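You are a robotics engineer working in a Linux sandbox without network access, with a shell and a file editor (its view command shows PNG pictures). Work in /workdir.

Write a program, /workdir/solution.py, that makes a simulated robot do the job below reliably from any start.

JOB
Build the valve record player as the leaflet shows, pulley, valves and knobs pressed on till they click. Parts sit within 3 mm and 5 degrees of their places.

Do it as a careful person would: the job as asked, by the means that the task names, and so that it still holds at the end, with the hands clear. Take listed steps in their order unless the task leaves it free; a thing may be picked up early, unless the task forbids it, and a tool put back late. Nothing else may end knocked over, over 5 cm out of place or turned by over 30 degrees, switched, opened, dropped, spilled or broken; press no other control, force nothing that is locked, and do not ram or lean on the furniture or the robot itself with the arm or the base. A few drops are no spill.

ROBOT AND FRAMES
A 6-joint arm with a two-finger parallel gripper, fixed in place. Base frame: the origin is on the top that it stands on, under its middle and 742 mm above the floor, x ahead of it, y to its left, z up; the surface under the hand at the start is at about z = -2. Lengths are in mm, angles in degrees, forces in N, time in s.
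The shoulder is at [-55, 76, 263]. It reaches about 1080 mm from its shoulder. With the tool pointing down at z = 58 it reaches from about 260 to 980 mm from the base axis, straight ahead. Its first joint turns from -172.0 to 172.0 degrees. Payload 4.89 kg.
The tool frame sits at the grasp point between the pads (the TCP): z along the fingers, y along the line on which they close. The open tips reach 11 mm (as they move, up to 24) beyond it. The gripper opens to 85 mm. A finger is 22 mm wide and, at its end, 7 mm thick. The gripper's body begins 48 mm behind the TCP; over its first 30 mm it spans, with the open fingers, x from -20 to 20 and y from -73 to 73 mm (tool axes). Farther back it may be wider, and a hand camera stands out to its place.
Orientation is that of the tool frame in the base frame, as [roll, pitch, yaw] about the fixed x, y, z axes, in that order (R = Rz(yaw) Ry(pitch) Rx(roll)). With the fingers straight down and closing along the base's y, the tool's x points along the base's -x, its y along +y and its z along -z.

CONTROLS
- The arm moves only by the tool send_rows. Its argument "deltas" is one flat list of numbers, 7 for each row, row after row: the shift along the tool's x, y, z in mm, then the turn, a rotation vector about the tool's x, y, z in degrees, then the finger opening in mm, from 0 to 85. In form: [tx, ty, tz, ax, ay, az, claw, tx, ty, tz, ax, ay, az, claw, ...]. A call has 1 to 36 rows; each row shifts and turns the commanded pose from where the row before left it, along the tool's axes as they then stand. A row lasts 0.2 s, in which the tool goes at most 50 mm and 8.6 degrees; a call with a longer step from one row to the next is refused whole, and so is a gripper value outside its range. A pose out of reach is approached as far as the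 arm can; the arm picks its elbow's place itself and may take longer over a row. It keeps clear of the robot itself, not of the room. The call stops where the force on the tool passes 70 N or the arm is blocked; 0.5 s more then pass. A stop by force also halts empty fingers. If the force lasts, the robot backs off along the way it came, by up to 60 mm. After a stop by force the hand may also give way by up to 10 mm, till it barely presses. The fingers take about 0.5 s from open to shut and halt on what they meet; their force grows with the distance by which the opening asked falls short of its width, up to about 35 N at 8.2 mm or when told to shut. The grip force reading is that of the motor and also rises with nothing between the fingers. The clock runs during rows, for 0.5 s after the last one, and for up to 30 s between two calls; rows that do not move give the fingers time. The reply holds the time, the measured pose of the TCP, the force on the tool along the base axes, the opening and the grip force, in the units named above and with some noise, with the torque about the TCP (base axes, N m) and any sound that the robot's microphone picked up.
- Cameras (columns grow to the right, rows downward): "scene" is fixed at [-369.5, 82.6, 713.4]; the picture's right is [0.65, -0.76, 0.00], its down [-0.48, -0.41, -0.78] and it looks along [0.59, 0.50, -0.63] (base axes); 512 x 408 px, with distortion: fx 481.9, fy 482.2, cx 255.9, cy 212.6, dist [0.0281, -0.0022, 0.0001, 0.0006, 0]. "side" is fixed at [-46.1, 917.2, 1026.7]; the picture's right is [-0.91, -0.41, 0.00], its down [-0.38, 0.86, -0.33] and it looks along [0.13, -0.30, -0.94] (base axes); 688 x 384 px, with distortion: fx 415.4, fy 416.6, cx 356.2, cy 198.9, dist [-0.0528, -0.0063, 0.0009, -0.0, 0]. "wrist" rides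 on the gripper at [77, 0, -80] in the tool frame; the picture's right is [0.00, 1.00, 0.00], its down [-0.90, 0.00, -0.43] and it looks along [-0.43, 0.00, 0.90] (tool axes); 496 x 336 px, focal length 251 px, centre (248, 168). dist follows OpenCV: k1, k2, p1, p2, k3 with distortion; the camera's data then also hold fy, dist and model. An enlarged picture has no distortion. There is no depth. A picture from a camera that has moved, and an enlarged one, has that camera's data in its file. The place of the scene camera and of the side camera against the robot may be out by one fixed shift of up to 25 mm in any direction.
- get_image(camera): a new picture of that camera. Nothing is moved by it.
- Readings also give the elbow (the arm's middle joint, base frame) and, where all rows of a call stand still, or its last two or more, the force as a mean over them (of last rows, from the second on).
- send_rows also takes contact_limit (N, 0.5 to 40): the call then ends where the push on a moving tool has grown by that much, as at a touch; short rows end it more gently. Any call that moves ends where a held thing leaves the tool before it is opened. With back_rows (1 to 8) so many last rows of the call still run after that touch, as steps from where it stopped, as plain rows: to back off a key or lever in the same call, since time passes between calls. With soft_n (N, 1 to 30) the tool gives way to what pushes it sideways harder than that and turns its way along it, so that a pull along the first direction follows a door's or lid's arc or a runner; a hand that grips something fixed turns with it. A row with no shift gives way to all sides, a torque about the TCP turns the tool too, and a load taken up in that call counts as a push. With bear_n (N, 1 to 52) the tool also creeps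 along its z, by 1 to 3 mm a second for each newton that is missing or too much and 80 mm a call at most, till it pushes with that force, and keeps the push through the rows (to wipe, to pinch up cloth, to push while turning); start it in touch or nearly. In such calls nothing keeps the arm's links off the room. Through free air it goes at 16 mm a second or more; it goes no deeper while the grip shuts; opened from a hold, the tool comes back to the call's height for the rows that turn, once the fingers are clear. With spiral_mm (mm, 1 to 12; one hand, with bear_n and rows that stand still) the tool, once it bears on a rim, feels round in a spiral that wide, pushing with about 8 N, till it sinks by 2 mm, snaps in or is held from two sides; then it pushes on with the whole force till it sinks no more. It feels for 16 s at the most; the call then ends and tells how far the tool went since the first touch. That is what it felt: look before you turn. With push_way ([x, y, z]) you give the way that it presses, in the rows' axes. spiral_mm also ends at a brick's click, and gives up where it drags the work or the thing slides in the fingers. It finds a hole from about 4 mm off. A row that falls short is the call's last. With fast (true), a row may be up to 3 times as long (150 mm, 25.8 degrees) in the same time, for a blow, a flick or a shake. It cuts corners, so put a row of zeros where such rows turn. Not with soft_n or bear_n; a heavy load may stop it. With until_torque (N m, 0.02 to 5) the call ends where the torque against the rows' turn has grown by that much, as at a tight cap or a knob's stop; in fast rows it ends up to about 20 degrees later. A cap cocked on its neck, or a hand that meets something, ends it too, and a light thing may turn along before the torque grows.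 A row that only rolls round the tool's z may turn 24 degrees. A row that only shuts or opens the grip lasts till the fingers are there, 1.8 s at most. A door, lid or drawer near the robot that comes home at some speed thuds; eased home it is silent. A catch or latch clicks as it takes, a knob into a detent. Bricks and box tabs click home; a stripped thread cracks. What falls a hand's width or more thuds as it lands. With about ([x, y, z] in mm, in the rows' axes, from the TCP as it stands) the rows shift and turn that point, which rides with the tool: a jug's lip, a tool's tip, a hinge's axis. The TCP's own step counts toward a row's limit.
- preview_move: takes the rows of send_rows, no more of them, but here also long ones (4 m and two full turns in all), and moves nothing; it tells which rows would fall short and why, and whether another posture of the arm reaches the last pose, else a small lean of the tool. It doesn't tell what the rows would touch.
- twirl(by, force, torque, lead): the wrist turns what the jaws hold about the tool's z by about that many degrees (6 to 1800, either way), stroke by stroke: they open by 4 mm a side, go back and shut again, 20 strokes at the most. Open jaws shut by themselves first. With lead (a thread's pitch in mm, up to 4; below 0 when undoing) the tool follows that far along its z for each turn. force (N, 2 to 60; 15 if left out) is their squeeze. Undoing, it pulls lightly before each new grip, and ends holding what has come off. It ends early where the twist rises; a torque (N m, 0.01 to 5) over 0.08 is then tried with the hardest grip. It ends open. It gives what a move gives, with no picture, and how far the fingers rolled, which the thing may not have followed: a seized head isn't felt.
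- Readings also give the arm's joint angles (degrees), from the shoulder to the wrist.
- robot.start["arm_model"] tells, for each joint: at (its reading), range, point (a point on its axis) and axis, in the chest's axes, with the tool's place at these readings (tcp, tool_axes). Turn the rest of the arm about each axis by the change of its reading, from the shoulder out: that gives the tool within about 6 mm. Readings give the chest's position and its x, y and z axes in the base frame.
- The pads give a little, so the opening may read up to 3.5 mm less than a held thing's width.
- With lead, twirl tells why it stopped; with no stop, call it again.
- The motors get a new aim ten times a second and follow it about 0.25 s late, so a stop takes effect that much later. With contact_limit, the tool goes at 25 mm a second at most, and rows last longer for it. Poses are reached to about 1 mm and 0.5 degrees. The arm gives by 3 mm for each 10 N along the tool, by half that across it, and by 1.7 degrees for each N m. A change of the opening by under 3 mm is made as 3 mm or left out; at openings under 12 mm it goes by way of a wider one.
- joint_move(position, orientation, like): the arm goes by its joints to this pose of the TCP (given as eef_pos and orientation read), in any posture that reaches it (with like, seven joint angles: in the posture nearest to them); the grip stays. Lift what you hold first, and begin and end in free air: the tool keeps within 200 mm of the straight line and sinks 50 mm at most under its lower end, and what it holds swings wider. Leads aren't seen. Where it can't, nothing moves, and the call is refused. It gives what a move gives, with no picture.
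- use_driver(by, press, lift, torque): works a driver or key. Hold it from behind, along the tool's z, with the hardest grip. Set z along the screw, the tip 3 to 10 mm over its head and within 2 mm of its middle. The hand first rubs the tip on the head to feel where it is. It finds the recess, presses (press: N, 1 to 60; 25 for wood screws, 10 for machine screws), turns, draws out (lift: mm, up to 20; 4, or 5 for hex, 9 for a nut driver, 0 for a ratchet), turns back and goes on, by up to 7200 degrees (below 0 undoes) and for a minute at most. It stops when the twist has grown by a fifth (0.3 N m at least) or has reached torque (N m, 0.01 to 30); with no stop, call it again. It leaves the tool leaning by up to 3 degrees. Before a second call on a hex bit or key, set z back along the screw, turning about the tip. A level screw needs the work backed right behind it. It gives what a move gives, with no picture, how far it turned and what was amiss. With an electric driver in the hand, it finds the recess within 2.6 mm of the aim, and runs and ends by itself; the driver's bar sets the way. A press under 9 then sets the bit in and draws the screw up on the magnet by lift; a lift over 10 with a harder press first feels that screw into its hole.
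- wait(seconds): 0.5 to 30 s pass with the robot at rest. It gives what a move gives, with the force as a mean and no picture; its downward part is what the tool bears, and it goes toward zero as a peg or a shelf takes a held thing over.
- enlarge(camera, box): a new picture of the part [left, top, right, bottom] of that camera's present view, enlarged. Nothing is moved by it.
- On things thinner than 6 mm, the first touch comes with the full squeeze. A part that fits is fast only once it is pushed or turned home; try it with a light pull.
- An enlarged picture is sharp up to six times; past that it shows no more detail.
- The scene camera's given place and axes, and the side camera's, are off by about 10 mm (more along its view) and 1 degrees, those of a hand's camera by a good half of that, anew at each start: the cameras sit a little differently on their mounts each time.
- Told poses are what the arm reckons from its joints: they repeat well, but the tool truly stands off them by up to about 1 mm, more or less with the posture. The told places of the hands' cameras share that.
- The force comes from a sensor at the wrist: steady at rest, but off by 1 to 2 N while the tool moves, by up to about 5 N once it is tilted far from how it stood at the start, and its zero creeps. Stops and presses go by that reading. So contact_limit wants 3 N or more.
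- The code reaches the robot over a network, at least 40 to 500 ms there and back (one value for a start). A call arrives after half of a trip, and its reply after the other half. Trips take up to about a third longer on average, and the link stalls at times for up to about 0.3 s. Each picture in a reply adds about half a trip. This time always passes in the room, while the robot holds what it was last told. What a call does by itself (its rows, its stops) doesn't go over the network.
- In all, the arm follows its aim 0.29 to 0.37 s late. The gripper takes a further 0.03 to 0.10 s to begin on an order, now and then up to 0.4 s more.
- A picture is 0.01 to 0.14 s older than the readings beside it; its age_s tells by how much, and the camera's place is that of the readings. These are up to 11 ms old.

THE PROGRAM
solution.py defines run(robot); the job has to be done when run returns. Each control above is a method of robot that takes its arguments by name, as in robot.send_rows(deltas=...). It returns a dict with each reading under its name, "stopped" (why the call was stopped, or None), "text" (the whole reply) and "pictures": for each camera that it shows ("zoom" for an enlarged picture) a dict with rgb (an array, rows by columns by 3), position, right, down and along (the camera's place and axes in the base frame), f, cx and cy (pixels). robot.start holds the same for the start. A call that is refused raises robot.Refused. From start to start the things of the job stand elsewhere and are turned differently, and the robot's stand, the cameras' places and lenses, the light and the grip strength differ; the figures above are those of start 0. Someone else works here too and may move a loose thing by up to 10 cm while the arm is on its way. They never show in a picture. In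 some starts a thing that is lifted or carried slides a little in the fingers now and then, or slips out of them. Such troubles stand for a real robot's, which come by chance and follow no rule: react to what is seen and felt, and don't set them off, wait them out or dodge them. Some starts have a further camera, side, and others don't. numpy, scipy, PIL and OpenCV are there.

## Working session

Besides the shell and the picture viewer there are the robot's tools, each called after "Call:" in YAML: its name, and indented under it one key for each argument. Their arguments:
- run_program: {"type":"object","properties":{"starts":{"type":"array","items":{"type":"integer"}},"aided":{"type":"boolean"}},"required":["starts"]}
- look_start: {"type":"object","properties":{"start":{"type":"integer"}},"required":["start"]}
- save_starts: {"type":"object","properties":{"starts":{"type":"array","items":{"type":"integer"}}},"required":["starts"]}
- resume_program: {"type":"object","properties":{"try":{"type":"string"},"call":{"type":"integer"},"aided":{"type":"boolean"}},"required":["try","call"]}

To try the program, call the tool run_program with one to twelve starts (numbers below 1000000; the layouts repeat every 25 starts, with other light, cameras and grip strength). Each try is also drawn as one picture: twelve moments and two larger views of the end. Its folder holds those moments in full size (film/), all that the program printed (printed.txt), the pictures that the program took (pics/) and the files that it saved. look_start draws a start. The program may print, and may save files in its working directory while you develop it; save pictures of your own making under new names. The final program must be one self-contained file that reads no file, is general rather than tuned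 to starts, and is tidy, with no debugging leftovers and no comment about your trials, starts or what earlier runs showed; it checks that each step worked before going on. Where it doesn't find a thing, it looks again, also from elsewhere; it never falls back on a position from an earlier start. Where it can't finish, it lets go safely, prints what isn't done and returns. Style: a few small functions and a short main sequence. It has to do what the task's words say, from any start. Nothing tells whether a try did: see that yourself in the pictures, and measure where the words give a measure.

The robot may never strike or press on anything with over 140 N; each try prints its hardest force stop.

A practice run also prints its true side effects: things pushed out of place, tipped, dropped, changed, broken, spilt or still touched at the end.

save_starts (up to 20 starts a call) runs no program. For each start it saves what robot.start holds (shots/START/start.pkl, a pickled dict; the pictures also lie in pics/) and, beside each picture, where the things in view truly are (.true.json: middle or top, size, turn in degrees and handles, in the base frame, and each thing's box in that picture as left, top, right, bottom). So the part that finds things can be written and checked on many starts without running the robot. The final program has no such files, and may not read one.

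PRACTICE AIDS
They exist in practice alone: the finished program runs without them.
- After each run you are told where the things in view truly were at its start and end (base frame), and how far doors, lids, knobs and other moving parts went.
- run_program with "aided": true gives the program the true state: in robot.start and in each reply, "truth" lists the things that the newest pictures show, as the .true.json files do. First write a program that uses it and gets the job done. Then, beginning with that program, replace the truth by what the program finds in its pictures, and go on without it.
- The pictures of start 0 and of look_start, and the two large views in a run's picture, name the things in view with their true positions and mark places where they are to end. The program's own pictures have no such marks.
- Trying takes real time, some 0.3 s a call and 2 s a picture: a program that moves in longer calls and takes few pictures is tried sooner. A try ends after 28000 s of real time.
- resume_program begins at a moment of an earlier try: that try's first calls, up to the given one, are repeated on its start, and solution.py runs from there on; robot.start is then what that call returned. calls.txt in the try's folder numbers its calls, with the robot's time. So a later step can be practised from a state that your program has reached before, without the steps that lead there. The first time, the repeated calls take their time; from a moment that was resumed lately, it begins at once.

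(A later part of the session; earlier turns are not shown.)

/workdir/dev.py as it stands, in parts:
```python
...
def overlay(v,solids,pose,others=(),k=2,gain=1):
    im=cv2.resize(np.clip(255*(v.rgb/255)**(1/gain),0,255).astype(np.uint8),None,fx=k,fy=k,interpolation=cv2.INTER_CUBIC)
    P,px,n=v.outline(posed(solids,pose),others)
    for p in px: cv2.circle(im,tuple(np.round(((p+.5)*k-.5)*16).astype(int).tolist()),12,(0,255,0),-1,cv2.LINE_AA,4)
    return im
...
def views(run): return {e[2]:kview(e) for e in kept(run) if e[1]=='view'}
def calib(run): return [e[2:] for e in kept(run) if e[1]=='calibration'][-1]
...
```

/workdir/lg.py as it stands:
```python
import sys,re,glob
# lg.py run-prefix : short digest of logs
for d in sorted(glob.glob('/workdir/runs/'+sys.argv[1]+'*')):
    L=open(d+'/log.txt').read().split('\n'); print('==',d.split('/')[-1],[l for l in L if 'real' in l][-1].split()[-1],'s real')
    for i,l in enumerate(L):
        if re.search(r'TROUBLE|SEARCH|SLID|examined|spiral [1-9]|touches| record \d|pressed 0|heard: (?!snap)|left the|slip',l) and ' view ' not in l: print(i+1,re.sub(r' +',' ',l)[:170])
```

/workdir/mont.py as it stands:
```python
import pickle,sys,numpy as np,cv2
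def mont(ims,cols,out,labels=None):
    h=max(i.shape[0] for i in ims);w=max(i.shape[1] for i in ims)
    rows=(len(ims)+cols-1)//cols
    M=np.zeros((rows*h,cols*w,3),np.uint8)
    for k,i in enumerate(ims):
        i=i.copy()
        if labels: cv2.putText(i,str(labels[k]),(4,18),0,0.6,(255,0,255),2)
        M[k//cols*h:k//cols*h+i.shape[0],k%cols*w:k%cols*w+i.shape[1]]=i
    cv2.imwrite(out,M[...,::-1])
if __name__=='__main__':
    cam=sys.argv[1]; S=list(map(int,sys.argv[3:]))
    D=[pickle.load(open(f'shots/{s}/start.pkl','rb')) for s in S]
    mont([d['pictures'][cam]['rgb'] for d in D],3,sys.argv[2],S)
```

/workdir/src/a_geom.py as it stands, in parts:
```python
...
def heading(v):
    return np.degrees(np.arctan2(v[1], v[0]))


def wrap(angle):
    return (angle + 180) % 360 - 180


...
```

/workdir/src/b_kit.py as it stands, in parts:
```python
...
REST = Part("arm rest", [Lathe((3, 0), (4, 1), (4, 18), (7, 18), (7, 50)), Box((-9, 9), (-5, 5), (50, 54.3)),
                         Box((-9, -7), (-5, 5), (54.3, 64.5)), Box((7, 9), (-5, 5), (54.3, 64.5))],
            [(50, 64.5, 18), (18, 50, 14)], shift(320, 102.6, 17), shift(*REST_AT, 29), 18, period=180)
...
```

Call:
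run_program:
  starts: [35,38,41,42,45,29,31,32,36,39,40,44]
  aided: true

```text
start 35: the program ran to its end; ended at 892 s after 669 calls; force stops 0; side effects: none; picture: runs/027_start35/film.png
truly, at the start (base frame, mm): main bearing middle [55.0, 526.0, 10.0], turned 56.0 degrees; spindle hub middle [190.0, 339.0, 45.0], turned -91.0 degrees; drive motor middle [120.0, 405.0, 60.0], turned -91.0 degrees; vinyl single middle [360.0, 967.0, 48.0], turned -91.0 degrees; idler wheel middle [191.0, 469.0, 41.0], turned -91.0 degrees; arm pillar middle [401.0, 467.0, 49.0], turned -91.0 degrees; platter middle [172.0, 969.0, 34.0], turned -91.0 degrees; record weight middle [260.0, 338.0, 45.0], turned -91.0 degrees; tone arm middle [133.0, 685.0, 29.0], turned -1.0 degrees; arm rest middle [400.0, 402.0, 50.0], turned -91.0 degrees; counterweight middle [400.0, 337.0, 42.0], turned -91.0 degrees; motor pulley middle [120.0, 340.0, 41.0], turned -91.0 degrees; radio valve middle [331.0, 467.0, 58.0], turned -91.0 degrees; radio valve middle [330.0, 403.0, 58.0], turned -91.0 degrees; radio valve middle [330.0, 338.0, 58.0], turned -91.0 degrees; control knob middle [261.0, 468.0, 43.0], turned -91.0 degrees
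truly, at the end (base frame, mm): main bearing middle [303.0, 723.0, 40.0], turned 14.0 degrees; spindle hub middle [303.0, 723.0, 65.0], turned -91.0 degrees; drive motor middle [389.0, 810.0, 48.0], turned -61.0 degrees; vinyl single middle [303.0, 723.0, 77.0], turned -86.0 degrees; idler wheel middle [381.0, 787.0, 67.0], turned -45.0 degrees; arm pillar middle [367.0, 600.0, 61.0], turned -30.0 degrees; platter middle [303.0, 723.0, 74.0], turned -166.0 degrees; record weight middle [303.0, 723.0, 88.0], turned -91.0 degrees; tone arm middle [307.0, 600.0, 87.0], turned -90.0 degrees; arm rest middle [272.0, 601.0, 61.0], turned -91.0 degrees; counterweight middle [399.0, 600.0, 90.0], turned -91.0 degrees; motor pulley middle [389.0, 810.0, 67.0], turned -61.0 degrees; radio valve middle [398.0, 548.0, 80.0], turned -91.0 degrees; radio valve middle [356.0, 548.0, 80.0], turned -91.0 degrees; radio valve middle [314.0, 548.0, 80.0], turned -91.0 degrees; control knob middle [270.0, 549.0, 58.0], turned -91.0 degrees
Setback with the tone arm: the hand did not get there.
The record player is built.

start 38: the program ran to its end; ended at 946 s after 756 calls; force stops 0; side effects: none; picture: runs/027_start38/film.png
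truly, at the start (base frame, mm): main bearing middle [404.0, 296.0, 10.0], turned -150.0 degrees; spindle hub middle [482.0, 254.0, 43.0], turned -37.0 degrees; drive motor middle [361.0, 170.0, 60.0], turned -138.0 degrees; vinyl single middle [937.0, 377.0, 48.0], turned -138.0 degrees; idler wheel middle [456.0, 162.0, 41.0], turned -138.0 degrees; arm pillar middle [598.0, 6.0, 49.0], turned -138.0 degrees; platter middle [810.0, 516.0, 34.0], turned -138.0 degrees; record weight middle [407.0, 22.0, 45.0], turned -138.0 degrees; tone arm middle [575.0, 351.0, 29.0], turned -48.0 degrees; arm rest middle [550.0, -37.0, 50.0], turned -138.0 degrees; counterweight middle [502.0, -81.0, 42.0], turned -138.0 degrees; motor pulley middle [313.0, 126.0, 41.0], turned -138.0 degrees; radio valve middle [551.0, 58.0, 58.0], turned -138.0 degrees; radio valve middle [503.0, 14.0, 58.0], turned -138.0 degrees; radio valve middle [455.0, -29.0, 58.0], turned -138.0 degrees; control knob middle [504.0, 110.0, 43.0], turned -138.0 degrees
truly, at the end (base frame, mm): main bearing middle [718.0, 253.0, 40.0], turned 178.0 degrees; spindle hub middle [718.0, 253.0, 65.0], turned -40.0 degrees; drive motor middle [841.0, 249.0, 48.0], turned -108.0 degrees; vinyl single middle [718.0, 253.0, 77.0], turned -129.0 degrees; idler wheel middle [818.0, 240.0, 67.0], turned -93.0 degrees; arm pillar middle [673.0, 122.0, 61.0], turned 163.0 degrees; platter middle [718.0, 253.0, 74.0], turned -138.0 degrees; record weight middle [717.0, 253.0, 88.0], turned -138.0 degrees; tone arm middle [633.0, 167.0, 87.0], turned -138.0 degrees; arm rest middle [608.0, 192.0, 62.0], turned -138.0 degrees; counterweight middle [694.0, 99.0, 90.0], turned -138.0 degrees; motor pulley middle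 [841.0, 249.0, 67.0], turned -107.0 degrees; radio valve middle [656.0, 64.0, 80.0], turned -138.0 degrees; radio valve middle [627.0, 95.0, 80.0], turned -138.0 degrees; radio valve middle [599.0, 125.0, 80.0], turned -138.0 degrees; control knob middle [569.0, 158.0, 58.0], turned -138.0 degrees
The record player is built.

start 41: the program ran to its end; ended at 1531 s after 1125 calls; force stops 0; side effects: none; picture: runs/027_start41/film.png
truly, at the start (base frame, mm): main bearing middle [49.0, 512.0, 13.0], turned 27.0 degrees; spindle hub middle [20.0, 443.0, 23.0], turned 32.0 degrees; drive motor middle [87.0, 360.0, 60.0], turned -97.0 degrees; vinyl single middle [386.0, 893.0, 48.0], turned -97.0 degrees; idler wheel middle [165.0, 416.0, 41.0], turned -97.0 degrees; arm pillar middle [373.0, 391.0, 49.0], turned -97.0 degrees; platter middle [200.0, 916.0, 34.0], turned -97.0 degrees; record weight middle [219.0, 279.0, 45.0], turned -97.0 degrees; tone arm middle [130.0, 637.0, 29.0], turned -7.0 degrees; arm rest middle [365.0, 327.0, 50.0], turned -97.0 degrees; counterweight middle [358.0, 262.0, 42.0], turned -97.0 degrees; motor pulley middle [80.0, 295.0, 41.0], turned -97.0 degrees; radio valve middle [304.0, 400.0, 58.0], turned -97.0 degrees; radio valve middle [296.0, 335.0, 58.0], turned -97.0 degrees; radio valve middle [288.0, 271.0, 58.0], turned -97.0 degrees; control knob middle [234.0, 408.0, 43.0], turned -97.0 degrees
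truly, at the end (base frame, mm): main bearing middle [302.0, 657.0, 40.0], turned 19.0 degrees; spindle hub middle [302.0, 657.0, 65.0], turned 23.0 degrees; drive motor middle [398.0, 735.0, 48.0], turned -67.0 degrees; vinyl single middle [302.0, 657.0, 77.0], turned -77.0 degrees; idler wheel middle [387.0, 712.0, 67.0], turned -52.0 degrees; arm pillar middle [354.0, 528.0, 61.0], turned -37.0 degrees; platter middle [302.0, 657.0, 74.0], turned -126.0 degrees; record weight middle [301.0, 657.0, 88.0], turned -97.0 degrees; tone arm middle [295.0, 535.0, 87.0], turned -96.0 degrees; arm rest middle [259.0, 539.0, 61.0], turned -97.0 degrees; counterweight middle [386.0, 525.0, 90.0], turned -106.0 degrees; motor pulley middle [398.0, 735.0, 67.0], turned -81.0 degrees; radio valve middle [379.0, 472.0, 80.0], turned -97.0 degrees; radio valve middle [337.0, 478.0, 80.0], turned -97.0 degrees; radio valve middle [295.0, 482.0, 80.0], turned -97.0 degrees; control knob middle [252.0, 488.0, 58.0], turned -88.0 degrees
Setback with the motor pulley: the motor pulley has been moved.
Setback with the platter: the hand did not get there.
Setback with the platter: the platter has been moved.
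Setback with the record: the record lies where the hand cannot take it.
The record player is built.

start 42: the program ran to its end; ended at 1242 s after 740 calls; force stops 0; side effects: none; picture: runs/027_start42/film.png
truly, at the start (base frame, mm): main bearing middle [16.0, 380.0, 13.0], turned 133.0 degrees; spindle hub middle [155.0, 309.0, 45.0], turned -83.0 degrees; drive motor middle [78.0, 366.0, 60.0], turned -83.0 degrees; vinyl single middle [244.0, 954.0, 48.0], turned -83.0 degrees; idler wheel middle [140.0, 438.0, 41.0], turned -83.0 degrees; arm pillar middle [399.0, 539.0, 11.0], turned -170.0 degrees; platter middle [57.0, 932.0, 34.0], turned -83.0 degrees; record weight middle [225.0, 317.0, 45.0], turned -83.0 degrees; tone arm middle [55.0, 645.0, 29.0], turned 7.0 degrees; arm rest middle [356.0, 398.0, 50.0], turned -83.0 degrees; counterweight middle [364.0, 334.0, 42.0], turned -83.0 degrees; motor pulley middle [86.0, 301.0, 41.0], turned -83.0 degrees; radio valve middle [279.0, 455.0, 58.0], turned -83.0 degrees; radio valve middle [287.0, 390.0, 58.0], turned -83.0 degrees; radio valve middle [294.0, 326.0, 58.0], turned -83.0 degrees; control knob middle [209.0, 447.0, 43.0], turned -83.0 degrees
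truly, at the end (base frame, mm): main bearing middle [217.0, 704.0, 40.0], turned 124.0 degrees; spindle hub middle [217.0, 704.0, 65.0], turned -84.0 degrees; drive motor middle [293.0, 802.0, 48.0], turned -53.0 degrees; vinyl single middle [217.0, 704.0, 77.0], turned -77.0 degrees; idler wheel middle [287.0, 778.0, 67.0], turned -60.0 degrees; arm pillar middle [298.0, 591.0, 61.0], turned -12.0 degrees; platter middle [217.0, 704.0, 74.0], turned -143.0 degrees; record weight middle [217.0, 703.0, 88.0], turned -83.0 degrees; tone arm middle [239.0, 585.0, 87.0], turned -83.0 degrees; arm rest middle [203.0, 580.0, 61.0], turned -83.0 degrees; counterweight middle [330.0, 595.0, 90.0], turned -83.0 degrees; motor pulley middle [293.0, 802.0, 67.0], turned -53.0 degrees; radio valve middle [335.0, 543.0, 80.0], turned -83.0 degrees; radio valve middle [293.0, 538.0, 80.0], turned -83.0 degrees; radio valve middle [252.0, 533.0, 80.0], turned -83.0 degrees; control knob middle [208.0, 528.0, 58.0], turned -83.0 degrees
Setback with the idler wheel: the idler wheel has been moved.
The record player is built.

start 45: the program ran to its end; ended at 1219 s after 979 calls; force stops 0; side effects: none; picture: runs/027_start45/film.png
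truly, at the start (base frame, mm): main bearing middle [326.0, 431.0, 13.0], turned 115.0 degrees; spindle hub middle [232.0, 311.0, 34.0], turned 26.0 degrees; drive motor middle [280.0, 253.0, 60.0], turned -133.0 degrees; vinyl single middle [837.0, 506.0, 48.0], turned -133.0 degrees; idler wheel middle [375.0, 253.0, 41.0], turned -133.0 degrees; arm pillar middle [583.0, 110.0, 41.0], turned -137.0 degrees; platter middle [699.0, 634.0, 34.0], turned -133.0 degrees; record weight middle [338.0, 110.0, 45.0], turned -133.0 degrees; tone arm middle [478.0, 451.0, 29.0], turned -43.0 degrees; arm rest middle [484.0, 62.0, 50.0], turned -133.0 degrees; counterweight middle [440.0, 14.0, 42.0], turned -133.0 degrees; motor pulley middle [235.0, 206.0, 41.0], turned -133.0 degrees; radio valve middle [478.0, 157.0, 58.0], turned -133.0 degrees; radio valve middle [433.0, 110.0, 58.0], turned -133.0 degrees; radio valve middle [389.0, 62.0, 58.0], turned -133.0 degrees; control knob middle [426.0, 205.0, 43.0], turned -133.0 degrees
truly, at the end (base frame, mm): main bearing middle [629.0, 365.0, 40.0], turned 118.0 degrees; spindle hub middle [628.0, 365.0, 65.0], turned 28.0 degrees; drive motor middle [752.0, 371.0, 48.0], turned -103.0 degrees; vinyl single middle [628.0, 364.0, 77.0], turned -131.0 degrees; idler wheel middle [730.0, 360.0, 67.0], turned -88.0 degrees; arm pillar middle [594.0, 230.0, 61.0], turned -180.0 degrees; platter middle [629.0, 365.0, 74.0], turned -133.0 degrees; record weight middle [628.0, 365.0, 88.0], turned -133.0 degrees; tone arm middle [550.0, 271.0, 87.0], turned -133.0 degrees; arm rest middle [524.0, 295.0, 61.0], turned -133.0 degrees; counterweight middle [618.0, 209.0, 90.0], turned -133.0 degrees; motor pulley middle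 [752.0, 371.0, 67.0], turned -118.0 degrees; radio valve middle [582.0, 171.0, 80.0], turned -133.0 degrees; radio valve middle [551.0, 199.0, 80.0], turned -133.0 degrees; radio valve middle [521.0, 228.0, 80.0], turned -133.0 degrees; control knob middle [488.0, 258.0, 58.0], turned -133.0 degrees
Setback with the tone arm: the hand did not get there.
The record player is built.

start 29: the program ran to its end; ended at 829 s after 1104 calls; force stops 0; side effects: none; picture: runs/027_start29/film.png
truly, at the start (base frame, mm): main bearing middle [24.0, 473.0, 22.0], turned 36.0 degrees; spindle hub middle [142.0, 271.0, 45.0], turned -86.0 degrees; drive motor middle [67.0, 331.0, 60.0], turned -86.0 degrees; vinyl single middle [263.0, 910.0, 48.0], turned -86.0 degrees; idler wheel middle [133.0, 400.0, 41.0], turned -86.0 degrees; arm pillar middle [342.0, 415.0, 49.0], turned -86.0 degrees; platter middle [75.0, 898.0, 34.0], turned -86.0 degrees; record weight middle [211.0, 275.0, 45.0], turned -86.0 degrees; tone arm middle [58.0, 611.0, 29.0], turned 4.0 degrees; arm rest middle [347.0, 350.0, 50.0], turned -86.0 degrees; counterweight middle [351.0, 285.0, 42.0], turned -86.0 degrees; motor pulley middle [72.0, 266.0, 41.0], turned -86.0 degrees; radio valve middle [272.0, 410.0, 58.0], turned -86.0 degrees; radio valve middle [277.0, 345.0, 58.0], turned -86.0 degrees; radio valve middle [281.0, 280.0, 58.0], turned -86.0 degrees; control knob middle [203.0, 405.0, 43.0], turned -86.0 degrees
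truly, at the end (base frame, mm): main bearing middle [223.0, 662.0, 40.0], turned 22.0 degrees; spindle hub middle [223.0, 662.0, 65.0], turned -86.0 degrees; drive motor middle [303.0, 756.0, 48.0], turned -56.0 degrees; vinyl single middle [223.0, 662.0, 77.0], turned -80.0 degrees; idler wheel middle [296.0, 732.0, 67.0], turned -41.0 degrees; arm pillar middle [298.0, 545.0, 61.0], turned -26.0 degrees; platter middle [223.0, 662.0, 74.0], turned -86.0 degrees; record weight middle [222.0, 662.0, 88.0], turned -86.0 degrees; tone arm middle [238.0, 540.0, 87.0], turned -85.0 degrees; arm rest middle [203.0, 539.0, 61.0], turned -82.0 degrees; counterweight middle [329.0, 548.0, 90.0], turned -86.0 degrees; motor pulley middle [303.0, 756.0, 67.0], turned -101.0 degrees; radio valve middle [333.0, 496.0, 80.0], turned -86.0 degrees; radio valve middle [292.0, 493.0, 81.0], turned -86.0 degrees; radio valve middle [249.0, 490.0, 80.0], turned -86.0 degrees; control knob middle [205.0, 487.0, 58.0], turned -86.0 degrees
The record player is built.

start 31: the program ran to its end; ended at 1341 s after 1030 calls; force stops 0; side effects: none; picture: runs/027_start31/film.png
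truly, at the start (base frame, mm): main bearing middle [86.0, 508.0, 22.0], turned -171.0 degrees; spindle hub middle [-32.0, 375.0, 34.0], turned 174.0 degrees; drive motor middle [57.0, 379.0, 60.0], turned -95.0 degrees; vinyl single middle [335.0, 924.0, 48.0], turned -95.0 degrees; idler wheel middle [132.0, 438.0, 41.0], turned -95.0 degrees; arm pillar middle [341.0, 422.0, 49.0], turned -95.0 degrees; platter middle [147.0, 939.0, 34.0], turned -95.0 degrees; record weight middle [191.0, 303.0, 45.0], turned -95.0 degrees; tone arm middle [89.0, 657.0, 29.0], turned -5.0 degrees; arm rest middle [336.0, 357.0, 50.0], turned -95.0 degrees; counterweight middle [331.0, 292.0, 42.0], turned -95.0 degrees; motor pulley middle [52.0, 314.0, 41.0], turned -95.0 degrees; radio valve middle [271.0, 427.0, 58.0], turned -95.0 degrees; radio valve middle [266.0, 362.0, 58.0], turned -95.0 degrees; radio valve middle [261.0, 298.0, 58.0], turned -95.0 degrees; control knob middle [202.0, 433.0, 43.0], turned -95.0 degrees
truly, at the end (base frame, mm): main bearing middle [260.0, 685.0, 40.0], turned -175.0 degrees; spindle hub middle [259.0, 685.0, 65.0], turned 169.0 degrees; drive motor middle [353.0, 766.0, 48.0], turned -64.0 degrees; vinyl single middle [260.0, 685.0, 77.0], turned -87.0 degrees; idler wheel middle [342.0, 743.0, 67.0], turned -50.0 degrees; arm pillar middle [317.0, 558.0, 61.0], turned -155.0 degrees; platter middle [260.0, 685.0, 74.0], turned -139.0 degrees; record weight middle [259.0, 685.0, 88.0], turned -95.0 degrees; tone arm middle [257.0, 562.0, 87.0], turned -94.0 degrees; arm rest middle [222.0, 565.0, 62.0], turned -95.0 degrees; counterweight middle [348.0, 556.0, 90.0], turned -95.0 degrees; motor pulley middle [353.0, 766.0, 67.0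], turned -64.0 degrees; radio valve middle [344.0, 503.0, 80.0], turned -95.0 degrees; radio valve middle [302.0, 506.0, 80.0], turned -95.0 degrees; radio valve middle [260.0, 509.0, 80.0], turned -94.0 degrees; control knob middle [216.0, 513.0, 58.0], turned -94.0 degrees
The record player is built.

start 32: the program ran to its end; ended at 864 s after 826 calls; force stops 0; side effects: none; picture: runs/027_start32/film.png
truly, at the start (base frame, mm): main bearing middle [312.0, 421.0, 13.0], turned -30.0 degrees; spindle hub middle [278.0, 190.0, 45.0], turned -134.0 degrees; drive motor middle [272.0, 286.0, 60.0], turned -134.0 degrees; vinyl single middle [832.0, 531.0, 48.0], turned -134.0 degrees; idler wheel middle [368.0, 284.0, 41.0], turned -134.0 degrees; arm pillar middle [519.0, 139.0, 49.0], turned -134.0 degrees; platter middle [696.0, 661.0, 34.0], turned -134.0 degrees; record weight middle [328.0, 142.0, 45.0], turned -134.0 degrees; tone arm middle [473.0, 481.0, 29.0], turned -44.0 degrees; arm rest middle [474.0, 92.0, 50.0], turned -134.0 degrees; counterweight middle [429.0, 45.0, 42.0], turned -134.0 degrees; motor pulley middle [227.0, 239.0, 41.0], turned -134.0 degrees; radio valve middle [469.0, 187.0, 58.0], turned -134.0 degrees; radio valve middle [424.0, 140.0, 58.0], turned -134.0 degrees; radio valve middle [379.0, 93.0, 58.0], turned -134.0 degrees; control knob middle [418.0, 236.0, 43.0], turned -134.0 degrees
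truly, at the end (base frame, mm): main bearing middle [622.0, 393.0, 40.0], turned -29.0 degrees; spindle hub middle [622.0, 393.0, 65.0], turned -134.0 degrees; drive motor middle [746.0, 398.0, 48.0], turned -104.0 degrees; vinyl single middle [622.0, 393.0, 77.0], turned -123.0 degrees; idler wheel middle [724.0, 387.0, 67.0], turned -89.0 degrees; arm pillar middle [587.0, 259.0, 61.0], turned 166.0 degrees; platter middle [623.0, 393.0, 74.0], turned -149.0 degrees; record weight middle [622.0, 393.0, 88.0], turned -138.0 degrees; tone arm middle [543.0, 301.0, 87.0], turned -134.0 degrees; arm rest middle [518.0, 325.0, 61.0], turned -134.0 degrees; counterweight middle [610.0, 238.0, 90.0], turned -134.0 degrees; motor pulley middle [746.0, 398.0, 67.0], turned -103.0 degrees; radio valve middle [573.0, 200.0, 80.0], turned -134.0 degrees; radio valve middle [543.0, 229.0, 80.0], turned -134.0 degrees; radio valve middle [512.0, 258.0, 80.0], turned -134.0 degrees; control knob middle [480.0, 288.0, 58.0], turned -134.0 degrees
Setback with the record weight: the record weight has been moved.
The record player is built.

start 36: the program ran to its end; ended at 815 s after 880 calls; force stops 0; side effects: none; picture: runs/027_start36/film.png
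truly, at the start (base frame, mm): main bearing middle [339.0, 396.0, 22.0], turned 65.0 degrees; spindle hub middle [300.0, 185.0, 45.0], turned -130.0 degrees; drive motor middle [287.0, 279.0, 60.0], turned -130.0 degrees; vinyl single middle [828.0, 565.0, 48.0], turned -130.0 degrees; idler wheel middle [383.0, 285.0, 41.0], turned -130.0 degrees; arm pillar middle [544.0, 151.0, 49.0], turned -130.0 degrees; platter middle [684.0, 685.0, 34.0], turned -130.0 degrees; record weight middle [354.0, 140.0, 45.0], turned -130.0 degrees; tone arm middle [474.0, 488.0, 29.0], turned -40.0 degrees; arm rest middle [503.0, 101.0, 50.0], turned -130.0 degrees; counterweight middle [461.0, 51.0, 42.0], turned -130.0 degrees; motor pulley middle [246.0, 229.0, 41.0], turned -130.0 degrees; radio valve middle [490.0, 195.0, 58.0], turned -130.0 degrees; radio valve middle [449.0, 145.0, 58.0], turned -130.0 degrees; radio valve middle [407.0, 95.0, 58.0], turned -130.0 degrees; control knob middle [437.0, 240.0, 43.0], turned -130.0 degrees
truly, at the end (base frame, mm): main bearing middle [629.0, 412.0, 40.0], turned 62.0 degrees; spindle hub middle [629.0, 412.0, 65.0], turned -130.0 degrees; drive motor middle [751.0, 425.0, 48.0], turned -100.0 degrees; vinyl single middle [630.0, 412.0, 77.0], turned -127.0 degrees; idler wheel middle [730.0, 412.0, 67.0], turned -85.0 degrees; arm pillar middle [602.0, 276.0, 61.0], turned -175.0 degrees; platter middle [630.0, 412.0, 74.0], turned -175.0 degrees; record weight middle [630.0, 411.0, 88.0], turned -130.0 degrees; tone arm middle [555.0, 313.0, 87.0], turned -129.0 degrees; arm rest middle [529.0, 336.0, 61.0], turned -129.0 degrees; counterweight middle [627.0, 256.0, 90.0], turned -130.0 degrees; motor pulley middle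 [751.0, 425.0, 67.0], turned -100.0 degrees; radio valve middle [593.0, 215.0, 80.0], turned -130.0 degrees; radio valve middle [561.0, 242.0, 80.0], turned -130.0 degrees; radio valve middle [529.0, 269.0, 80.0], turned -130.0 degrees; control knob middle [495.0, 297.0, 58.0], turned -130.0 degrees
Setback with the tone arm: the hand did not get there.
The record player is built.

start 39: the program ran to its end; ended at 1392 s after 912 calls; force stops 0; side effects: none; picture: runs/027_start39/film.png
truly, at the start (base frame, mm): main bearing middle [23.0, 387.0, 13.0], turned -177.0 degrees; spindle hub middle [156.0, 307.0, 45.0], turned -86.0 degrees; drive motor middle [82.0, 367.0, 60.0], turned -86.0 degrees; vinyl single middle [277.0, 947.0, 48.0], turned -86.0 degrees; idler wheel middle [147.0, 437.0, 41.0], turned -86.0 degrees; arm pillar middle [357.0, 451.0, 49.0], turned -86.0 degrees; platter middle [90.0, 934.0, 34.0], turned -86.0 degrees; record weight middle [226.0, 312.0, 45.0], turned -86.0 degrees; tone arm middle [73.0, 648.0, 29.0], turned 4.0 degrees; arm rest middle [361.0, 386.0, 50.0], turned -86.0 degrees; counterweight middle [366.0, 322.0, 42.0], turned -86.0 degrees; motor pulley middle [86.0, 303.0, 41.0], turned -86.0 degrees; radio valve middle [287.0, 447.0, 58.0], turned -86.0 degrees; radio valve middle [291.0, 382.0, 58.0], turned -86.0 degrees; radio valve middle [296.0, 317.0, 58.0], turned -86.0 degrees; control knob middle [217.0, 442.0, 43.0], turned -86.0 degrees
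truly, at the end (base frame, mm): main bearing middle [238.0, 700.0, 40.0], turned 171.0 degrees; spindle hub middle [238.0, 700.0, 65.0], turned -85.0 degrees; drive motor middle [318.0, 793.0, 48.0], turned -50.0 degrees; vinyl single middle [220.0, 941.0, 41.0], turned -72.0 degrees; idler wheel middle [311.0, 770.0, 67.0], turned -41.0 degrees; arm pillar middle [313.0, 582.0, 61.0], turned -26.0 degrees; platter middle [238.0, 700.0, 74.0], turned -151.0 degrees; record weight middle [226.0, 312.0, 45.0], turned -86.0 degrees; tone arm middle [252.0, 577.0, 87.0], turned -85.0 degrees; arm rest middle [218.0, 576.0, 62.0], turned -86.0 degrees; counterweight middle [344.0, 585.0, 90.0], turned -86.0 degrees; motor pulley middle [318.0, 793.0, 67.0], turned -56.0 degrees; radio valve middle [348.0, 532.0, 80.0], turned -86.0 degrees; radio valve middle [306.0, 530.0, 80.0], turned -86.0 degrees; radio valve middle [264.0, 526.0, 80.0], turned -86.0 degrees; control knob middle [220.0, 523.0, 58.0], turned -86.0 degrees
Setback with the platter: the hand did not get there.
Setback with the record: the record lies where the hand cannot take it.
Setback with the record: the record lies where the hand cannot take it.
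Setback with the record: the record lies where the hand cannot take it.
Setback with the record: the record lies where the hand cannot take it.
Setback with the record: the record lies where the hand cannot take it.
Setback with the record: the record lies where the hand cannot take it.
Setback with the record: the record lies where the hand cannot take it.
Setback with the record: the record lies where the hand cannot take it.
Stopped: the record will not go home. Not done: record, record weight.

start 40: the program ran to its end; ended at 1116 s after 1123 calls; force stops 0; side effects: none; picture: runs/027_start40/film.png
truly, at the start (base frame, mm): main bearing middle [97.0, 443.0, 22.0], turned -67.0 degrees; spindle hub middle [22.0, 420.0, 34.0], turned 9.0 degrees; drive motor middle [72.0, 310.0, 60.0], turned -94.0 degrees; vinyl single middle [349.0, 856.0, 48.0], turned -94.0 degrees; idler wheel middle [147.0, 370.0, 41.0], turned -94.0 degrees; arm pillar middle [356.0, 354.0, 49.0], turned -94.0 degrees; platter middle [161.0, 870.0, 34.0], turned -94.0 degrees; record weight middle [206.0, 235.0, 45.0], turned -94.0 degrees; tone arm middle [103.0, 589.0, 29.0], turned -4.0 degrees; arm rest middle [351.0, 289.0, 50.0], turned -94.0 degrees; counterweight middle [346.0, 224.0, 42.0], turned -94.0 degrees; motor pulley middle [67.0, 246.0, 41.0], turned -94.0 degrees; radio valve middle [286.0, 359.0, 58.0], turned -94.0 degrees; radio valve middle [281.0, 294.0, 58.0], turned -94.0 degrees; radio valve middle [276.0, 229.0, 58.0], turned -94.0 degrees; control knob middle [216.0, 364.0, 43.0], turned -94.0 degrees
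truly, at the end (base frame, mm): main bearing middle [274.0, 616.0, 40.0], turned -72.0 degrees; spindle hub middle [273.0, 616.0, 65.0], turned 3.0 degrees; drive motor middle [367.0, 697.0, 48.0], turned -57.0 degrees; vinyl single middle [273.0, 616.0, 77.0], turned -91.0 degrees; idler wheel middle [356.0, 675.0, 67.0], turned -71.0 degrees; arm pillar middle [332.0, 489.0, 61.0], turned -34.0 degrees; platter middle [274.0, 616.0, 74.0], turned -94.0 degrees; record weight middle [273.0, 616.0, 88.0], turned -94.0 degrees; tone arm middle [272.0, 493.0, 87.0], turned -94.0 degrees; arm rest middle [236.0, 496.0, 61.0], turned -95.0 degrees; counterweight middle [363.0, 486.0, 90.0], turned -94.0 degrees; motor pulley middle [367.0, 697.0, 67.0], turned -49.0 degrees; radio valve middle [358.0, 435.0, 80.0], turned -94.0 degrees; radio valve middle [316.0, 438.0, 80.0], turned -94.0 degrees; radio valve middle [275.0, 441.0, 80.0], turned -94.0 degrees; control knob middle [231.0, 445.0, 58.0], turned -94.0 degrees
Setback with the idler wheel: the idler wheel has been moved.
The record player is built.

start 44: the program ran to its end; ended at 1081 s after 760 calls; force stops 0; side effects: none; picture: runs/027_start44/film.png
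truly, at the start (base frame, mm): main bearing middle [383.0, 261.0, 10.0], turned 35.0 degrees; spindle hub middle [357.0, 62.0, 45.0], turned -139.0 degrees; drive motor middle [360.0, 157.0, 60.0], turned -139.0 degrees; vinyl single middle [941.0, 350.0, 48.0], turned -139.0 degrees; idler wheel middle [455.0, 147.0, 41.0], turned -139.0 degrees; arm pillar middle [592.0, -12.0, 49.0], turned -139.0 degrees; platter middle [818.0, 492.0, 34.0], turned -139.0 degrees; record weight middle [403.0, 9.0, 45.0], turned -139.0 degrees; tone arm middle [578.0, 333.0, 29.0], turned -49.0 degrees; arm rest middle [543.0, -55.0, 50.0], turned -139.0 degrees; counterweight middle [494.0, -97.0, 42.0], turned -139.0 degrees; motor pulley middle [311.0, 115.0, 41.0], turned -139.0 degrees; radio valve middle [547.0, 41.0, 58.0], turned -139.0 degrees; radio valve middle [498.0, -2.0, 58.0], turned -139.0 degrees; radio valve middle [448.0, -44.0, 58.0], turned -139.0 degrees; control knob middle [501.0, 94.0, 43.0], turned -139.0 degrees
truly, at the end (base frame, mm): main bearing middle [718.0, 232.0, 40.0], turned 27.0 degrees; spindle hub middle [718.0, 232.0, 65.0], turned -139.0 degrees; drive motor middle [842.0, 224.0, 48.0], turned -109.0 degrees; vinyl single middle [719.0, 232.0, 77.0], turned -130.0 degrees; idler wheel middle [819.0, 216.0, 67.0], turned -94.0 degrees; arm pillar middle [669.0, 101.0, 61.0], turned -79.0 degrees; platter middle [719.0, 232.0, 74.0], turned -139.0 degrees; record weight middle [718.0, 232.0, 88.0], turned -142.0 degrees; tone arm middle [630.0, 147.0, 87.0], turned -139.0 degrees; arm rest middle [608.0, 173.0, 61.0], turned -139.0 degrees; counterweight middle [690.0, 78.0, 90.0], turned -139.0 degrees; motor pulley middle [842.0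, 224.0, 67.0], turned -109.0 degrees; radio valve middle [651.0, 44.0, 80.0], turned -139.0 degrees; radio valve middle [624.0, 76.0, 80.0], turned -139.0 degrees; radio valve middle [596.0, 108.0, 80.0], turned -139.0 degrees; control knob middle [567.0, 141.0, 58.0], turned -139.0 degrees
Setback with the record: the hand did not get there.
Setback with the record weight: the hand did not get there.
The record player is built.
```

```bash
cd /workdir; cp solution.py old/sol_027.py; for r in runs/027*; do echo -n "$(grep -c 'heard: snap' $r/log.txt) "; done; echo; python lg.py 027 | grep -v "examined\|pressed 0 25\|spiral 3\|SEARCH" | cut -c1-130 | uniq -f1; grep "LEAN.*valve" runs/027*/log.txt | cut -c10-100; for r in 39 41; do awk '/STEP record$/{f=1} f' runs/027_start$r/log.txt | grep -v "    \. " | cut -c1-150 | head -22; done
```

```text
6 6 6 6 6 6 6 6 6 6 6 6 
== 027_start29 1884 s real
583  760.5 record 0 12 3
== 027_start31 2556 s real
540 1109.2 SLID [-0.4 -0.01 1.83] [-0.05 0.35 -0.16] 0.58
598 1188.1 SLID [-0. -0. 0.24] [ 0.01 0.19 -0.91] 0.71
650 1255.2 record 15 12 12
== 027_start32 1892 s real
568  721.4 record 15 12 9
597  766.8 TROUBLE the record weight has been moved
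== 027_start35 1940 s real
119  240.3 SLID [-0.57 -0.88 1.4 ] [0.01 0.27 0.32] 0.87
357  542.0 SLID [-0.39 0.37 0.5 ] [-0.01 -0.14 -0. ] 0.65
496  690.2 . [133.9 744. 125.7] [-0.1 -0.4 -0.4] 14.4 0.0 stopped in row 6: the held thing left the tool; the commanded pose is no
497  690.2 TROUBLE the hand did not get there
571  806.5 record 30 14 21
== 027_start36 1903 s real
497  637.5 . [511.9 534.3 126. ] [-0.2 0.5 1.1] 15.2 0.0 stopped in row 6: the held thing left the tool; the commanded pose is now
498  637.5 TROUBLE the hand did not get there
577  751.9 record 0 14 6
== 027_start38 2048 s real
140  340.4 SLID [-1.13 -0.91 2. ] [-0. -0.26 -0.06] 0.93
621  878.4 record 0 12 0
== 027_start39 2418 s real
232  378.3 . [154.9 830.6 146.3] [ 0.1 -0.1 0.1] 29.6 0.1 stopped in row 10: the held thing left the tool; the commanded pose is n
233  378.3 TROUBLE the hand did not get there
289  504.4 SLID [-0.8 1.03 1.37] [ 0.04 0.68 -0.01] 0.59
633  930.6 TROUBLE the record lies where the hand cannot take it
659  989.9 TROUBLE the record lies where the hand cannot take it
685 1052.2 TROUBLE the record lies where the hand cannot take it
711 1114.2 TROUBLE the record lies where the hand cannot take it
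737 1175.1 TROUBLE the record lies where the hand cannot take it
763 1238.6 TROUBLE the record lies where the hand cannot take it
789 1300.2 TROUBLE the record lies where the hand cannot take it
815 1362.2 TROUBLE the record lies where the hand cannot take it
== 027_start40 2170 s real
230  572.8 TROUBLE the idler wheel has been moved
594 1039.2 record 0 14 6
== 027_start41 2828 s real
163  439.1 TROUBLE the motor pulley has been moved
299  671.1 . [258.9 767.6 148.6] [-0.5 0.3 -0.6] 28.7 0.1 stopped in row 11: the held thing left the tool; the commanded pose is n
300  671.1 TROUBLE the hand did not get there
344  879.8 TROUBLE the platter has been moved
690 1366.8 TROUBLE the record lies where the hand cannot take it
== 027_start42 2355 s real
248  567.0 TROUBLE the idler wheel has been moved
308  708.1 SLID [ 0.4 0.46 -0.58] [ 0.02 0.13 -0.1 ] 0.78
630 1151.1 record 0 12 3
672 1224.7 SLID [-0.36 -0.03 -0.32] [ 0.02 -0.86 0.01] 0.85
== 027_start44 2066 s real
547  785.0 record 0 12 0
554  798.0 . [851.5 389. 152.5] [-1.1 0. 2.3] 0.0 24.1 stopped in row 6: the held thing left the tool; the commanded pose is now t
563  814.6 TROUBLE the hand did not get there
583  862.5 record 0 4 3
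636  968.0 . [546.3 110.4 147.7] [ 0.7 -0.9 1.7] 43.5 0.0 stopped in row 13: the held thing left the tool; the commanded pose is n
637  968.0 TROUBLE the hand did not get there
== 027_start45 2386 s real
233  637.5 SLID [ 0.37 -0.23 -0.82] [ 0.01 0.62 -0. ] 0.78
547 1018.2 . [519.4 494.8 120.1] [ 0.1 0.4 -0.4] 14.5 0.0 stopped in row 5: the held thing left the tool; the commanded pose is no
548 1018.2 TROUBLE the hand did not get there
624 1142.2 record 0 14 6
 831.8 STEP record
 836.4   view 82 record 0.05 real 1856
 836.4    off [-246.74   60.44   47.  ] [-1.54  4.44  0.  ] true (4.2 -61.7 -7.7) tilt 22
 836.4   view 83 record 0.04 real 1857
 836.4    off [-250.26   51.23   47.  ] [-5.06 -4.77 -0.  ] true (7.8 -52.5 -7.7) tilt 22
 836.4 SEARCH record
 843.8 examined [-237.52   28.22   36.89] 13.79 8.06 0.13 true (-5.0 -29.5 3.4) tilt 22
 843.8   view 84 examine record 0.13 real 1880
 843.8   view 85 examine record 0.13 real 1880
 865.1   view 86 overview record 0 real 1897
 865.1 leads [(0.49, array([-250.,    4.,   27.])), (0.2, array([-300.,   84.,   27.]))]
 876.8 examined [-243.1    -1.43   41.6 ] 22.63 0.4 0.65 true (0.6 0.1 -1.3) tilt 22
 876.8   view 87 examine record 0.65 real 1925
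 876.8   view 88 examine record 0.65 real 1925
 876.8 STEP record
 897.2   view 89 record 0.84 real 1937
 897.2    off [-242.49   -1.15   40.67] [ 0.61 -0.1   0.  ] true (-0.0 0.2 -1.3) tilt 22
 930.6 TROUBLE the record lies where the hand cannot take it
 933.6 SEARCH record
 941.0 examined [-243.55   -1.21   39.61] 21.23 -0.07 0.63 true (1.0 -0.1 0.7) tilt 22
 941.0   view 90 examine record 0.63 real 1991
 941.0   view 91 examine record 0.63 real 1991
1268.7 STEP record
1273.7   view 107 record 0.15 real 2516
1273.7    off [-247.85   53.48   47.  ] [-2.65 -2.52 -0.  ] true (-67.2 -116.4 -31.6) tilt 168
1273.7   view 108 record 0.15 real 2517
1273.7    off [-248.37   54.44   47.  ] [-3.17 -1.56 -0.  ] true (-66.7 -117.4 -31.6) tilt 168
1273.7 SEARCH record
1280.9 examined [-253.13   56.76   29.01] 4.29 14.46 0.26 true (-61.9 -119.7 -12.6) tilt 168
1280.9   view 109 examine record 0.26 real 2542
1280.9   view 110 examine record 0.26 real 2542
1303.1   view 111 overview record 0 real 2559
1303.1 leads [(0.26, array([-298.,  -69.,   27.])), (0.15, array([-255.,   64.,   27.]))]
1315.5 examined [-315.52  -62.1    15.97] 10.38 -7.78 0.75 true (0.5 -0.8 0.4) tilt 168
1315.5   view 112 examine record 0.75 real 2588
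1315.5   view 113 examine record 0.75 real 2588
1315.5 STEP record
1338.3   view 114 record 0.81 real 2600
1338.3    off [-315.61  -62.43   14.98] [-0.27 -0.29 -0.  ] true (0.7 -0.5 0.4) tilt 168
1366.8 TROUBLE the record lies where the hand cannot take it
1369.7 SEARCH record
1378.8 examined [-315.11  -62.75   16.74] 11.46 -8.61 0.88 true (0.0 -0.2 -0.3) tilt 168
1378.8   view 115 examine record 0.88 real 2650
1378.8   view 116 examine record 0.88 real 2650
```

```bash
cd /workdir; sed -n 228,262p runs/027_start39/log.txt | grep -v "    \. .* $" | cut -c1-150; echo; sed -n 298,375p runs/027_start41/log.txt | grep -v "    \. .* $" | grep -v " view .*\(exam\|overv\)"| cut -c1-150; awk '$1>1378' runs/027_start41/log.txt | grep -v "    \. " | cut -c1-150 | head -16; python - <<'EOF'
import cv2,numpy as np
f=lambda r,n: cv2.imread(f'runs/027_start{r}/o{n:03d}.jpg')
cv2.imwrite('v/a.png',np.vstack([np.hstack([f(39,86),f(39,88),f(39,89)]),np.hstack([f(41,111),f(41,113),f(41,114)])]))
EOF
```

```text
 373.6       aim [0.31 0.22 0.04]
 378.3     . [154.9 830.6 146.3] [ 0.1 -0.1  0.1] 29.6 0.1 stopped in row 10: the held thing left the tool; the commanded pose is now the measured one
 378.3 TROUBLE the hand did not get there
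 381.2 SEARCH platter
 389.0 examined [-171.54 -100.52   65.7 ] 29.22 8.58 0.12 true (-16.5 -0.6 -19.4) tilt 9
 389.0   view 45 examine platter 0.12 real 1040
 389.0   view 46 examine platter 0.12 real 1040
 413.8   view 47 overview platter 0 real 1062
 413.8 leads [(0.46, array([-189., -100.,   27.])), (0.22, array([-242.,   -1.,   27.]))]
 426.2 examined [-188.98 -102.01   46.13] 9.71 14.61 0.71 true (0.9 0.9 0.2) tilt 9
 426.2   view 48 examine platter 0.71 real 1098
 426.2   view 49 examine platter 0.71 real 1098
 426.2 STEP platter
 426.2 plan platter cost 12.9 w 38 tip [-2.6  -1.5  14.26] short 0 (7, 46) (5, 0) depth 36 tilt 0
 463.8   view 50 platter 0.79 real 1134
 463.8    off [-186.87 -101.68   35.78] [0.35 0.16 0.  ] true (0.6 0.7 0.2) tilt 9
 468.1       aim [-0.1   0.18 -0.03]
 475.2    in hand [-0.04  0.21  0.  ] [-0.01  0.03  0.13] 0.77 true (0.2 -0.4 -0.3) tilt 1

 671.1     . [258.9 767.6 148.6] [-0.5  0.3 -0.6] 28.7 0.1 stopped in row 11: the held thing left the tool; the commanded pose is now the measured one
 671.1 TROUBLE the hand did not get there
 674.2 SEARCH platter
 681.8 examined [-134.29  -73.5    97.58] 29.58 1.49 0.16 true (-11.2 -1.5 -46.2) tilt 13
 706.8 leads [(0.33, array([-145.,  -77.,   27.])), (0.18, array([-206.,  -63.,   27.])), (0.15, array([-172.,  -15.,   27.]))]
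 719.9 examined [-146.04  -75.57   51.87] 12.84 15.96 0.48 true (0.6 0.6 -0.5) tilt 13
 755.2 examined [-188.39  -44.96   63.42] 37.54 -3.04 0.16 true (42.9 -30.1 -12.0) tilt 13
 787.7 examined [-187.3   -41.71   72.98] 37.99 6.06 0.15 true (41.8 -33.3 -21.6) tilt 13
 814.4 leads []
 822.7 leads [(0.19, array([-139., -105.,   27.])), (0.15, array([-202.,  -34.,   27.]))]
 836.2 examined [-146.19  -75.54   52.3 ] 12.84 16.4 0.55 true (0.7 0.5 -0.9) tilt 13
 836.2 STEP platter
 836.2 plan platter cost 12.0 w 38 tip [ 0.   0.  13.3] short 0 (13, 11) (0, 0) depth 36 tilt 0
 879.8   view 72 platter 0.29 real 1775
 879.8    off [-141.03  -74.19   42.07] [2.83 1.29 0.  ] true (-2.0 -1.8 3.1) tilt 17
 879.8 TROUBLE the platter has been moved
 884.3 SEARCH platter
 891.6 examined [-144.27  -76.61   52.11] 13.54 15.23 0.63 true (0.0 -0.3 -0.7) tilt 13
 891.6 STEP platter
 891.6 plan platter cost 12.1 w 38 tip [ 0.   0.  13.3] short 0 (14, 11) (0, 0) depth 36 tilt 0
 930.5   view 75 platter 0.86 real 1855
 930.5    off [-142.53  -76.8    41.9 ] [-0.72 -0.19 -0.  ] true (0.8 -0.1 -0.7) tilt 13
 935.5       aim [ 0.03  0.23 -0.19]
 941.4    in hand [0.05 0.48 0.  ] [-0.01 -0.03  0.  ] 0.75 true (-0.5 -0.2 0.5) tilt 0
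 941.4   view 76 held platter 0.75 real 1888
 943.0       aim [ 0.3  -0.26  0.17]
 945.0    entered 4.77 [-0.7 -0.1 -3.8] spiral 0
 948.3    left [-0.2   0.26 -0.37] [-0.8  0.5 -2. ]
1378.8 examined [-315.11  -62.75   16.74] 11.46 -8.61 0.88 true (0.0 -0.2 -0.3) tilt 168
1378.8   view 115 examine record 0.88 real 2650
1378.8   view 116 examine record 0.88 real 2650
1378.8 STEP record
1402.5   view 117 record 0.88 real 2663
1402.5    off [-314.84  -62.74   15.76] [ 0.07  0.04 -0.  ] true (-0.0 -0.2 -0.3) tilt 168
1417.0 record -15 18 42
1424.8       aim [-0.13 -0.15 -0.35]
1428.7   record put 4 29.96
1435.1   view 118 wrist 0 real 2696
1435.1    TRUE record [304.0, 660.0, 117.0] in hand [24.17 -1.44 99.79]
1436.5       aim [ 0.17  0.22 -0.38]
1457.4   view 119 record 0.42 real 2728
1457.4    off [-3.71  5.05 76.3 ] [-2.76  4.99  0.  ] true (1.0 -1.7 7.1) tilt 175
1457.4 SEARCH record
1465.5 examined [-2.68  2.76 84.99] 5.05 -0.67 0.83 true (-0.0 0.6 -0.6) tilt 175
```

View /workdir/v/a.png

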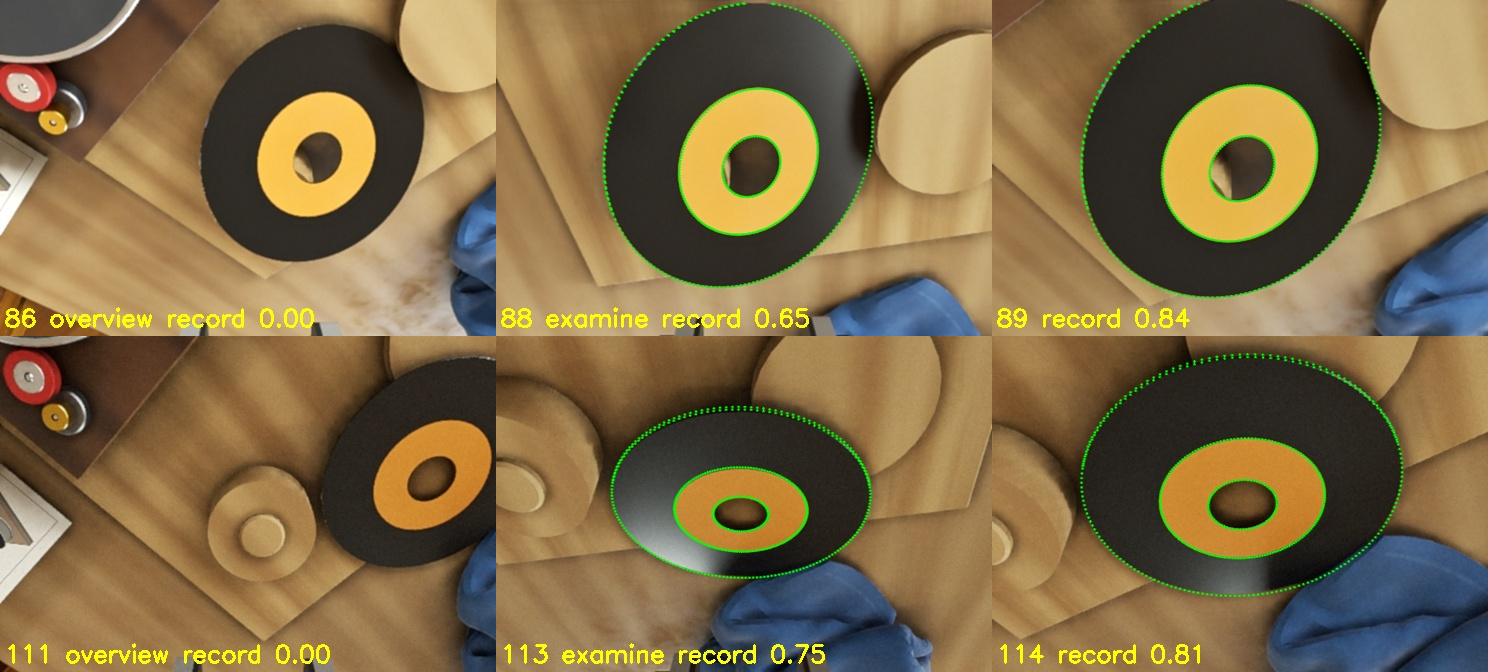

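```bash
cd /workdir; awk '/STEP arm rest/{f=1} /STEP arm pillar/{f=0} f' runs/027_start29/log.txt | cut -c1-150; grep -n "" runs/027_start39/calls.txt | awk '/ 8[23][0-9]\.[0-9]/' | cut -c1-100 | tail -22; python - <<'EOF'
from dev import *
V=views('027_start29'); ns=[n for n in V if 'arm rest' in V[n].label][1:]; kit,_=calib('027_start29')
print(ns,[round(wrap(heading((inv(kit)@V[n].fit)[:3,0])),1) for n in ns])
cv2.imwrite('v/a.png',np.vstack([np.hstack([overlay(V[n],REST.solids,V[n].fit,k=1,gain=1.6) for n in ns]),np.hstack([(255*(V[n].rgb/255)**(1/1.6)).astype(np.uint8) for n in ns])])[...,::-1])
EOF
```

```text
 629.5 STEP arm rest
 629.5 plan arm rest cost 4.8 w 18.0 tip [ 0.   0.  47.5] short 0 (0, 0) (0, 0) depth 18 tilt 0
 631.3     . [162.2 483.7 101.5] [ 1.35 -0.14  0.04] 32.0 0.1 
 634.5     . [346.3 349.5 128.9] [ 1.08 -0.25  0.62] 31.7 0.0 
 634.5   view 65 arm rest 0.73 real 1609
 634.5    off [319.38 102.93  17.  ] [-0.25  0.35 -0.  ] true (-0.1 0.5 0.4) tilt 0
 635.7     . [346.4 349.6 113.8] [ 1.2 -0.1  1. ] 31.7 0.1 
 637.8     . [346.5 349.7  88.8] [1.3 0.3 0.8] 31.7 0.1 
 638.7     . [346.5 349.7  88.9] [1.4 0.  0.7] 31.7 0.2 
 638.7       aim [ 0.01  0.21 -0.17]
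 640.0     . [346.5 349.7  89. ] [ 1.47 -0.01  0.72] 18.0 28.3 
 645.0     . [202.7 538.  137.8] [1.4 0.2 0.9] 18.0 28.3 
 645.0    target [-0.15 -0.14  0.  ] 0.89
 645.0    in hand [-0.4  -0.33 -0.  ] [0.   0.02 0.2 ] 0.57 true (-0.3 -0.2 -0.0) tilt 0
 645.0   view 66 held arm rest 0.57 real 1624
 647.9     . [202.9 538.8 121.6] [1.4 0.6 0.4] 18.0 28.3 
 649.0     . [202.9 538.8 121.6] [1.2 0.7 0.4] 18.0 27.7 
 650.1     . [201.8 538.1 121.3] [1.4 0.1 0.1] 18.0 27.8 
 651.2     . [201.8 538.1 121.3] [1.5 0.1 0.4] 18.0 27.6 
 651.2       aim [0.69 0.47 0.1 ]
 653.1     . [202.9 538.5 113.9] [1.6 0.3 1.1] 18.0 28.2 
 653.1    entered 5.5 [1.6 0.3 1.1] spiral 0
 655.0     . [203.  538.9 100.9] [ 0.9 -0.3  1.9] 18.0 28.5 
 655.0    left [ 0.51  0.33 -0.5 ] [ 0.9 -0.3  1.9]
 656.1     . [203.  538.9 100.9] [ 1.1 -0.3  1.7] 18.0 27.9 
 657.4     . [203.  538.9 100.9] [ 1.09 -0.07  1.22] 25.2 0.1 
 659.1     . [203.1 538.9 174.9] [ 1.2 -0.7  0.1] 25.2 0.1 
 659.1   view 67 arm rest 0.6 real 1648
 659.1    off [121.82 -27.84  29.  ] [ 0.09  0.01 -0.  ] true (-0.5 1.1 0.4) tilt 0
673:673 820.6 s joint_move
674:674 821.8 s send_rows
675:675 823.0 s send_rows
676:676 824.1 s send_rows
677:677 826.1 s send_rows
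678:678 827.9 s send_rows
679:679 829.0 s send_rows
680:680 830.4 s send_rows
681:681 831.8 s send_rows
682:682 831.9 s enlarge
683:683 832.7 s preview_move
684:684 836.4 s send_rows
685:685 836.5 s enlarge
686:686 836.8 s enlarge
687:687 838.0 s preview_move
[65, 66, 67] [np.float64(0.2), np.float64(0.0), np.float64(0.1)]
```

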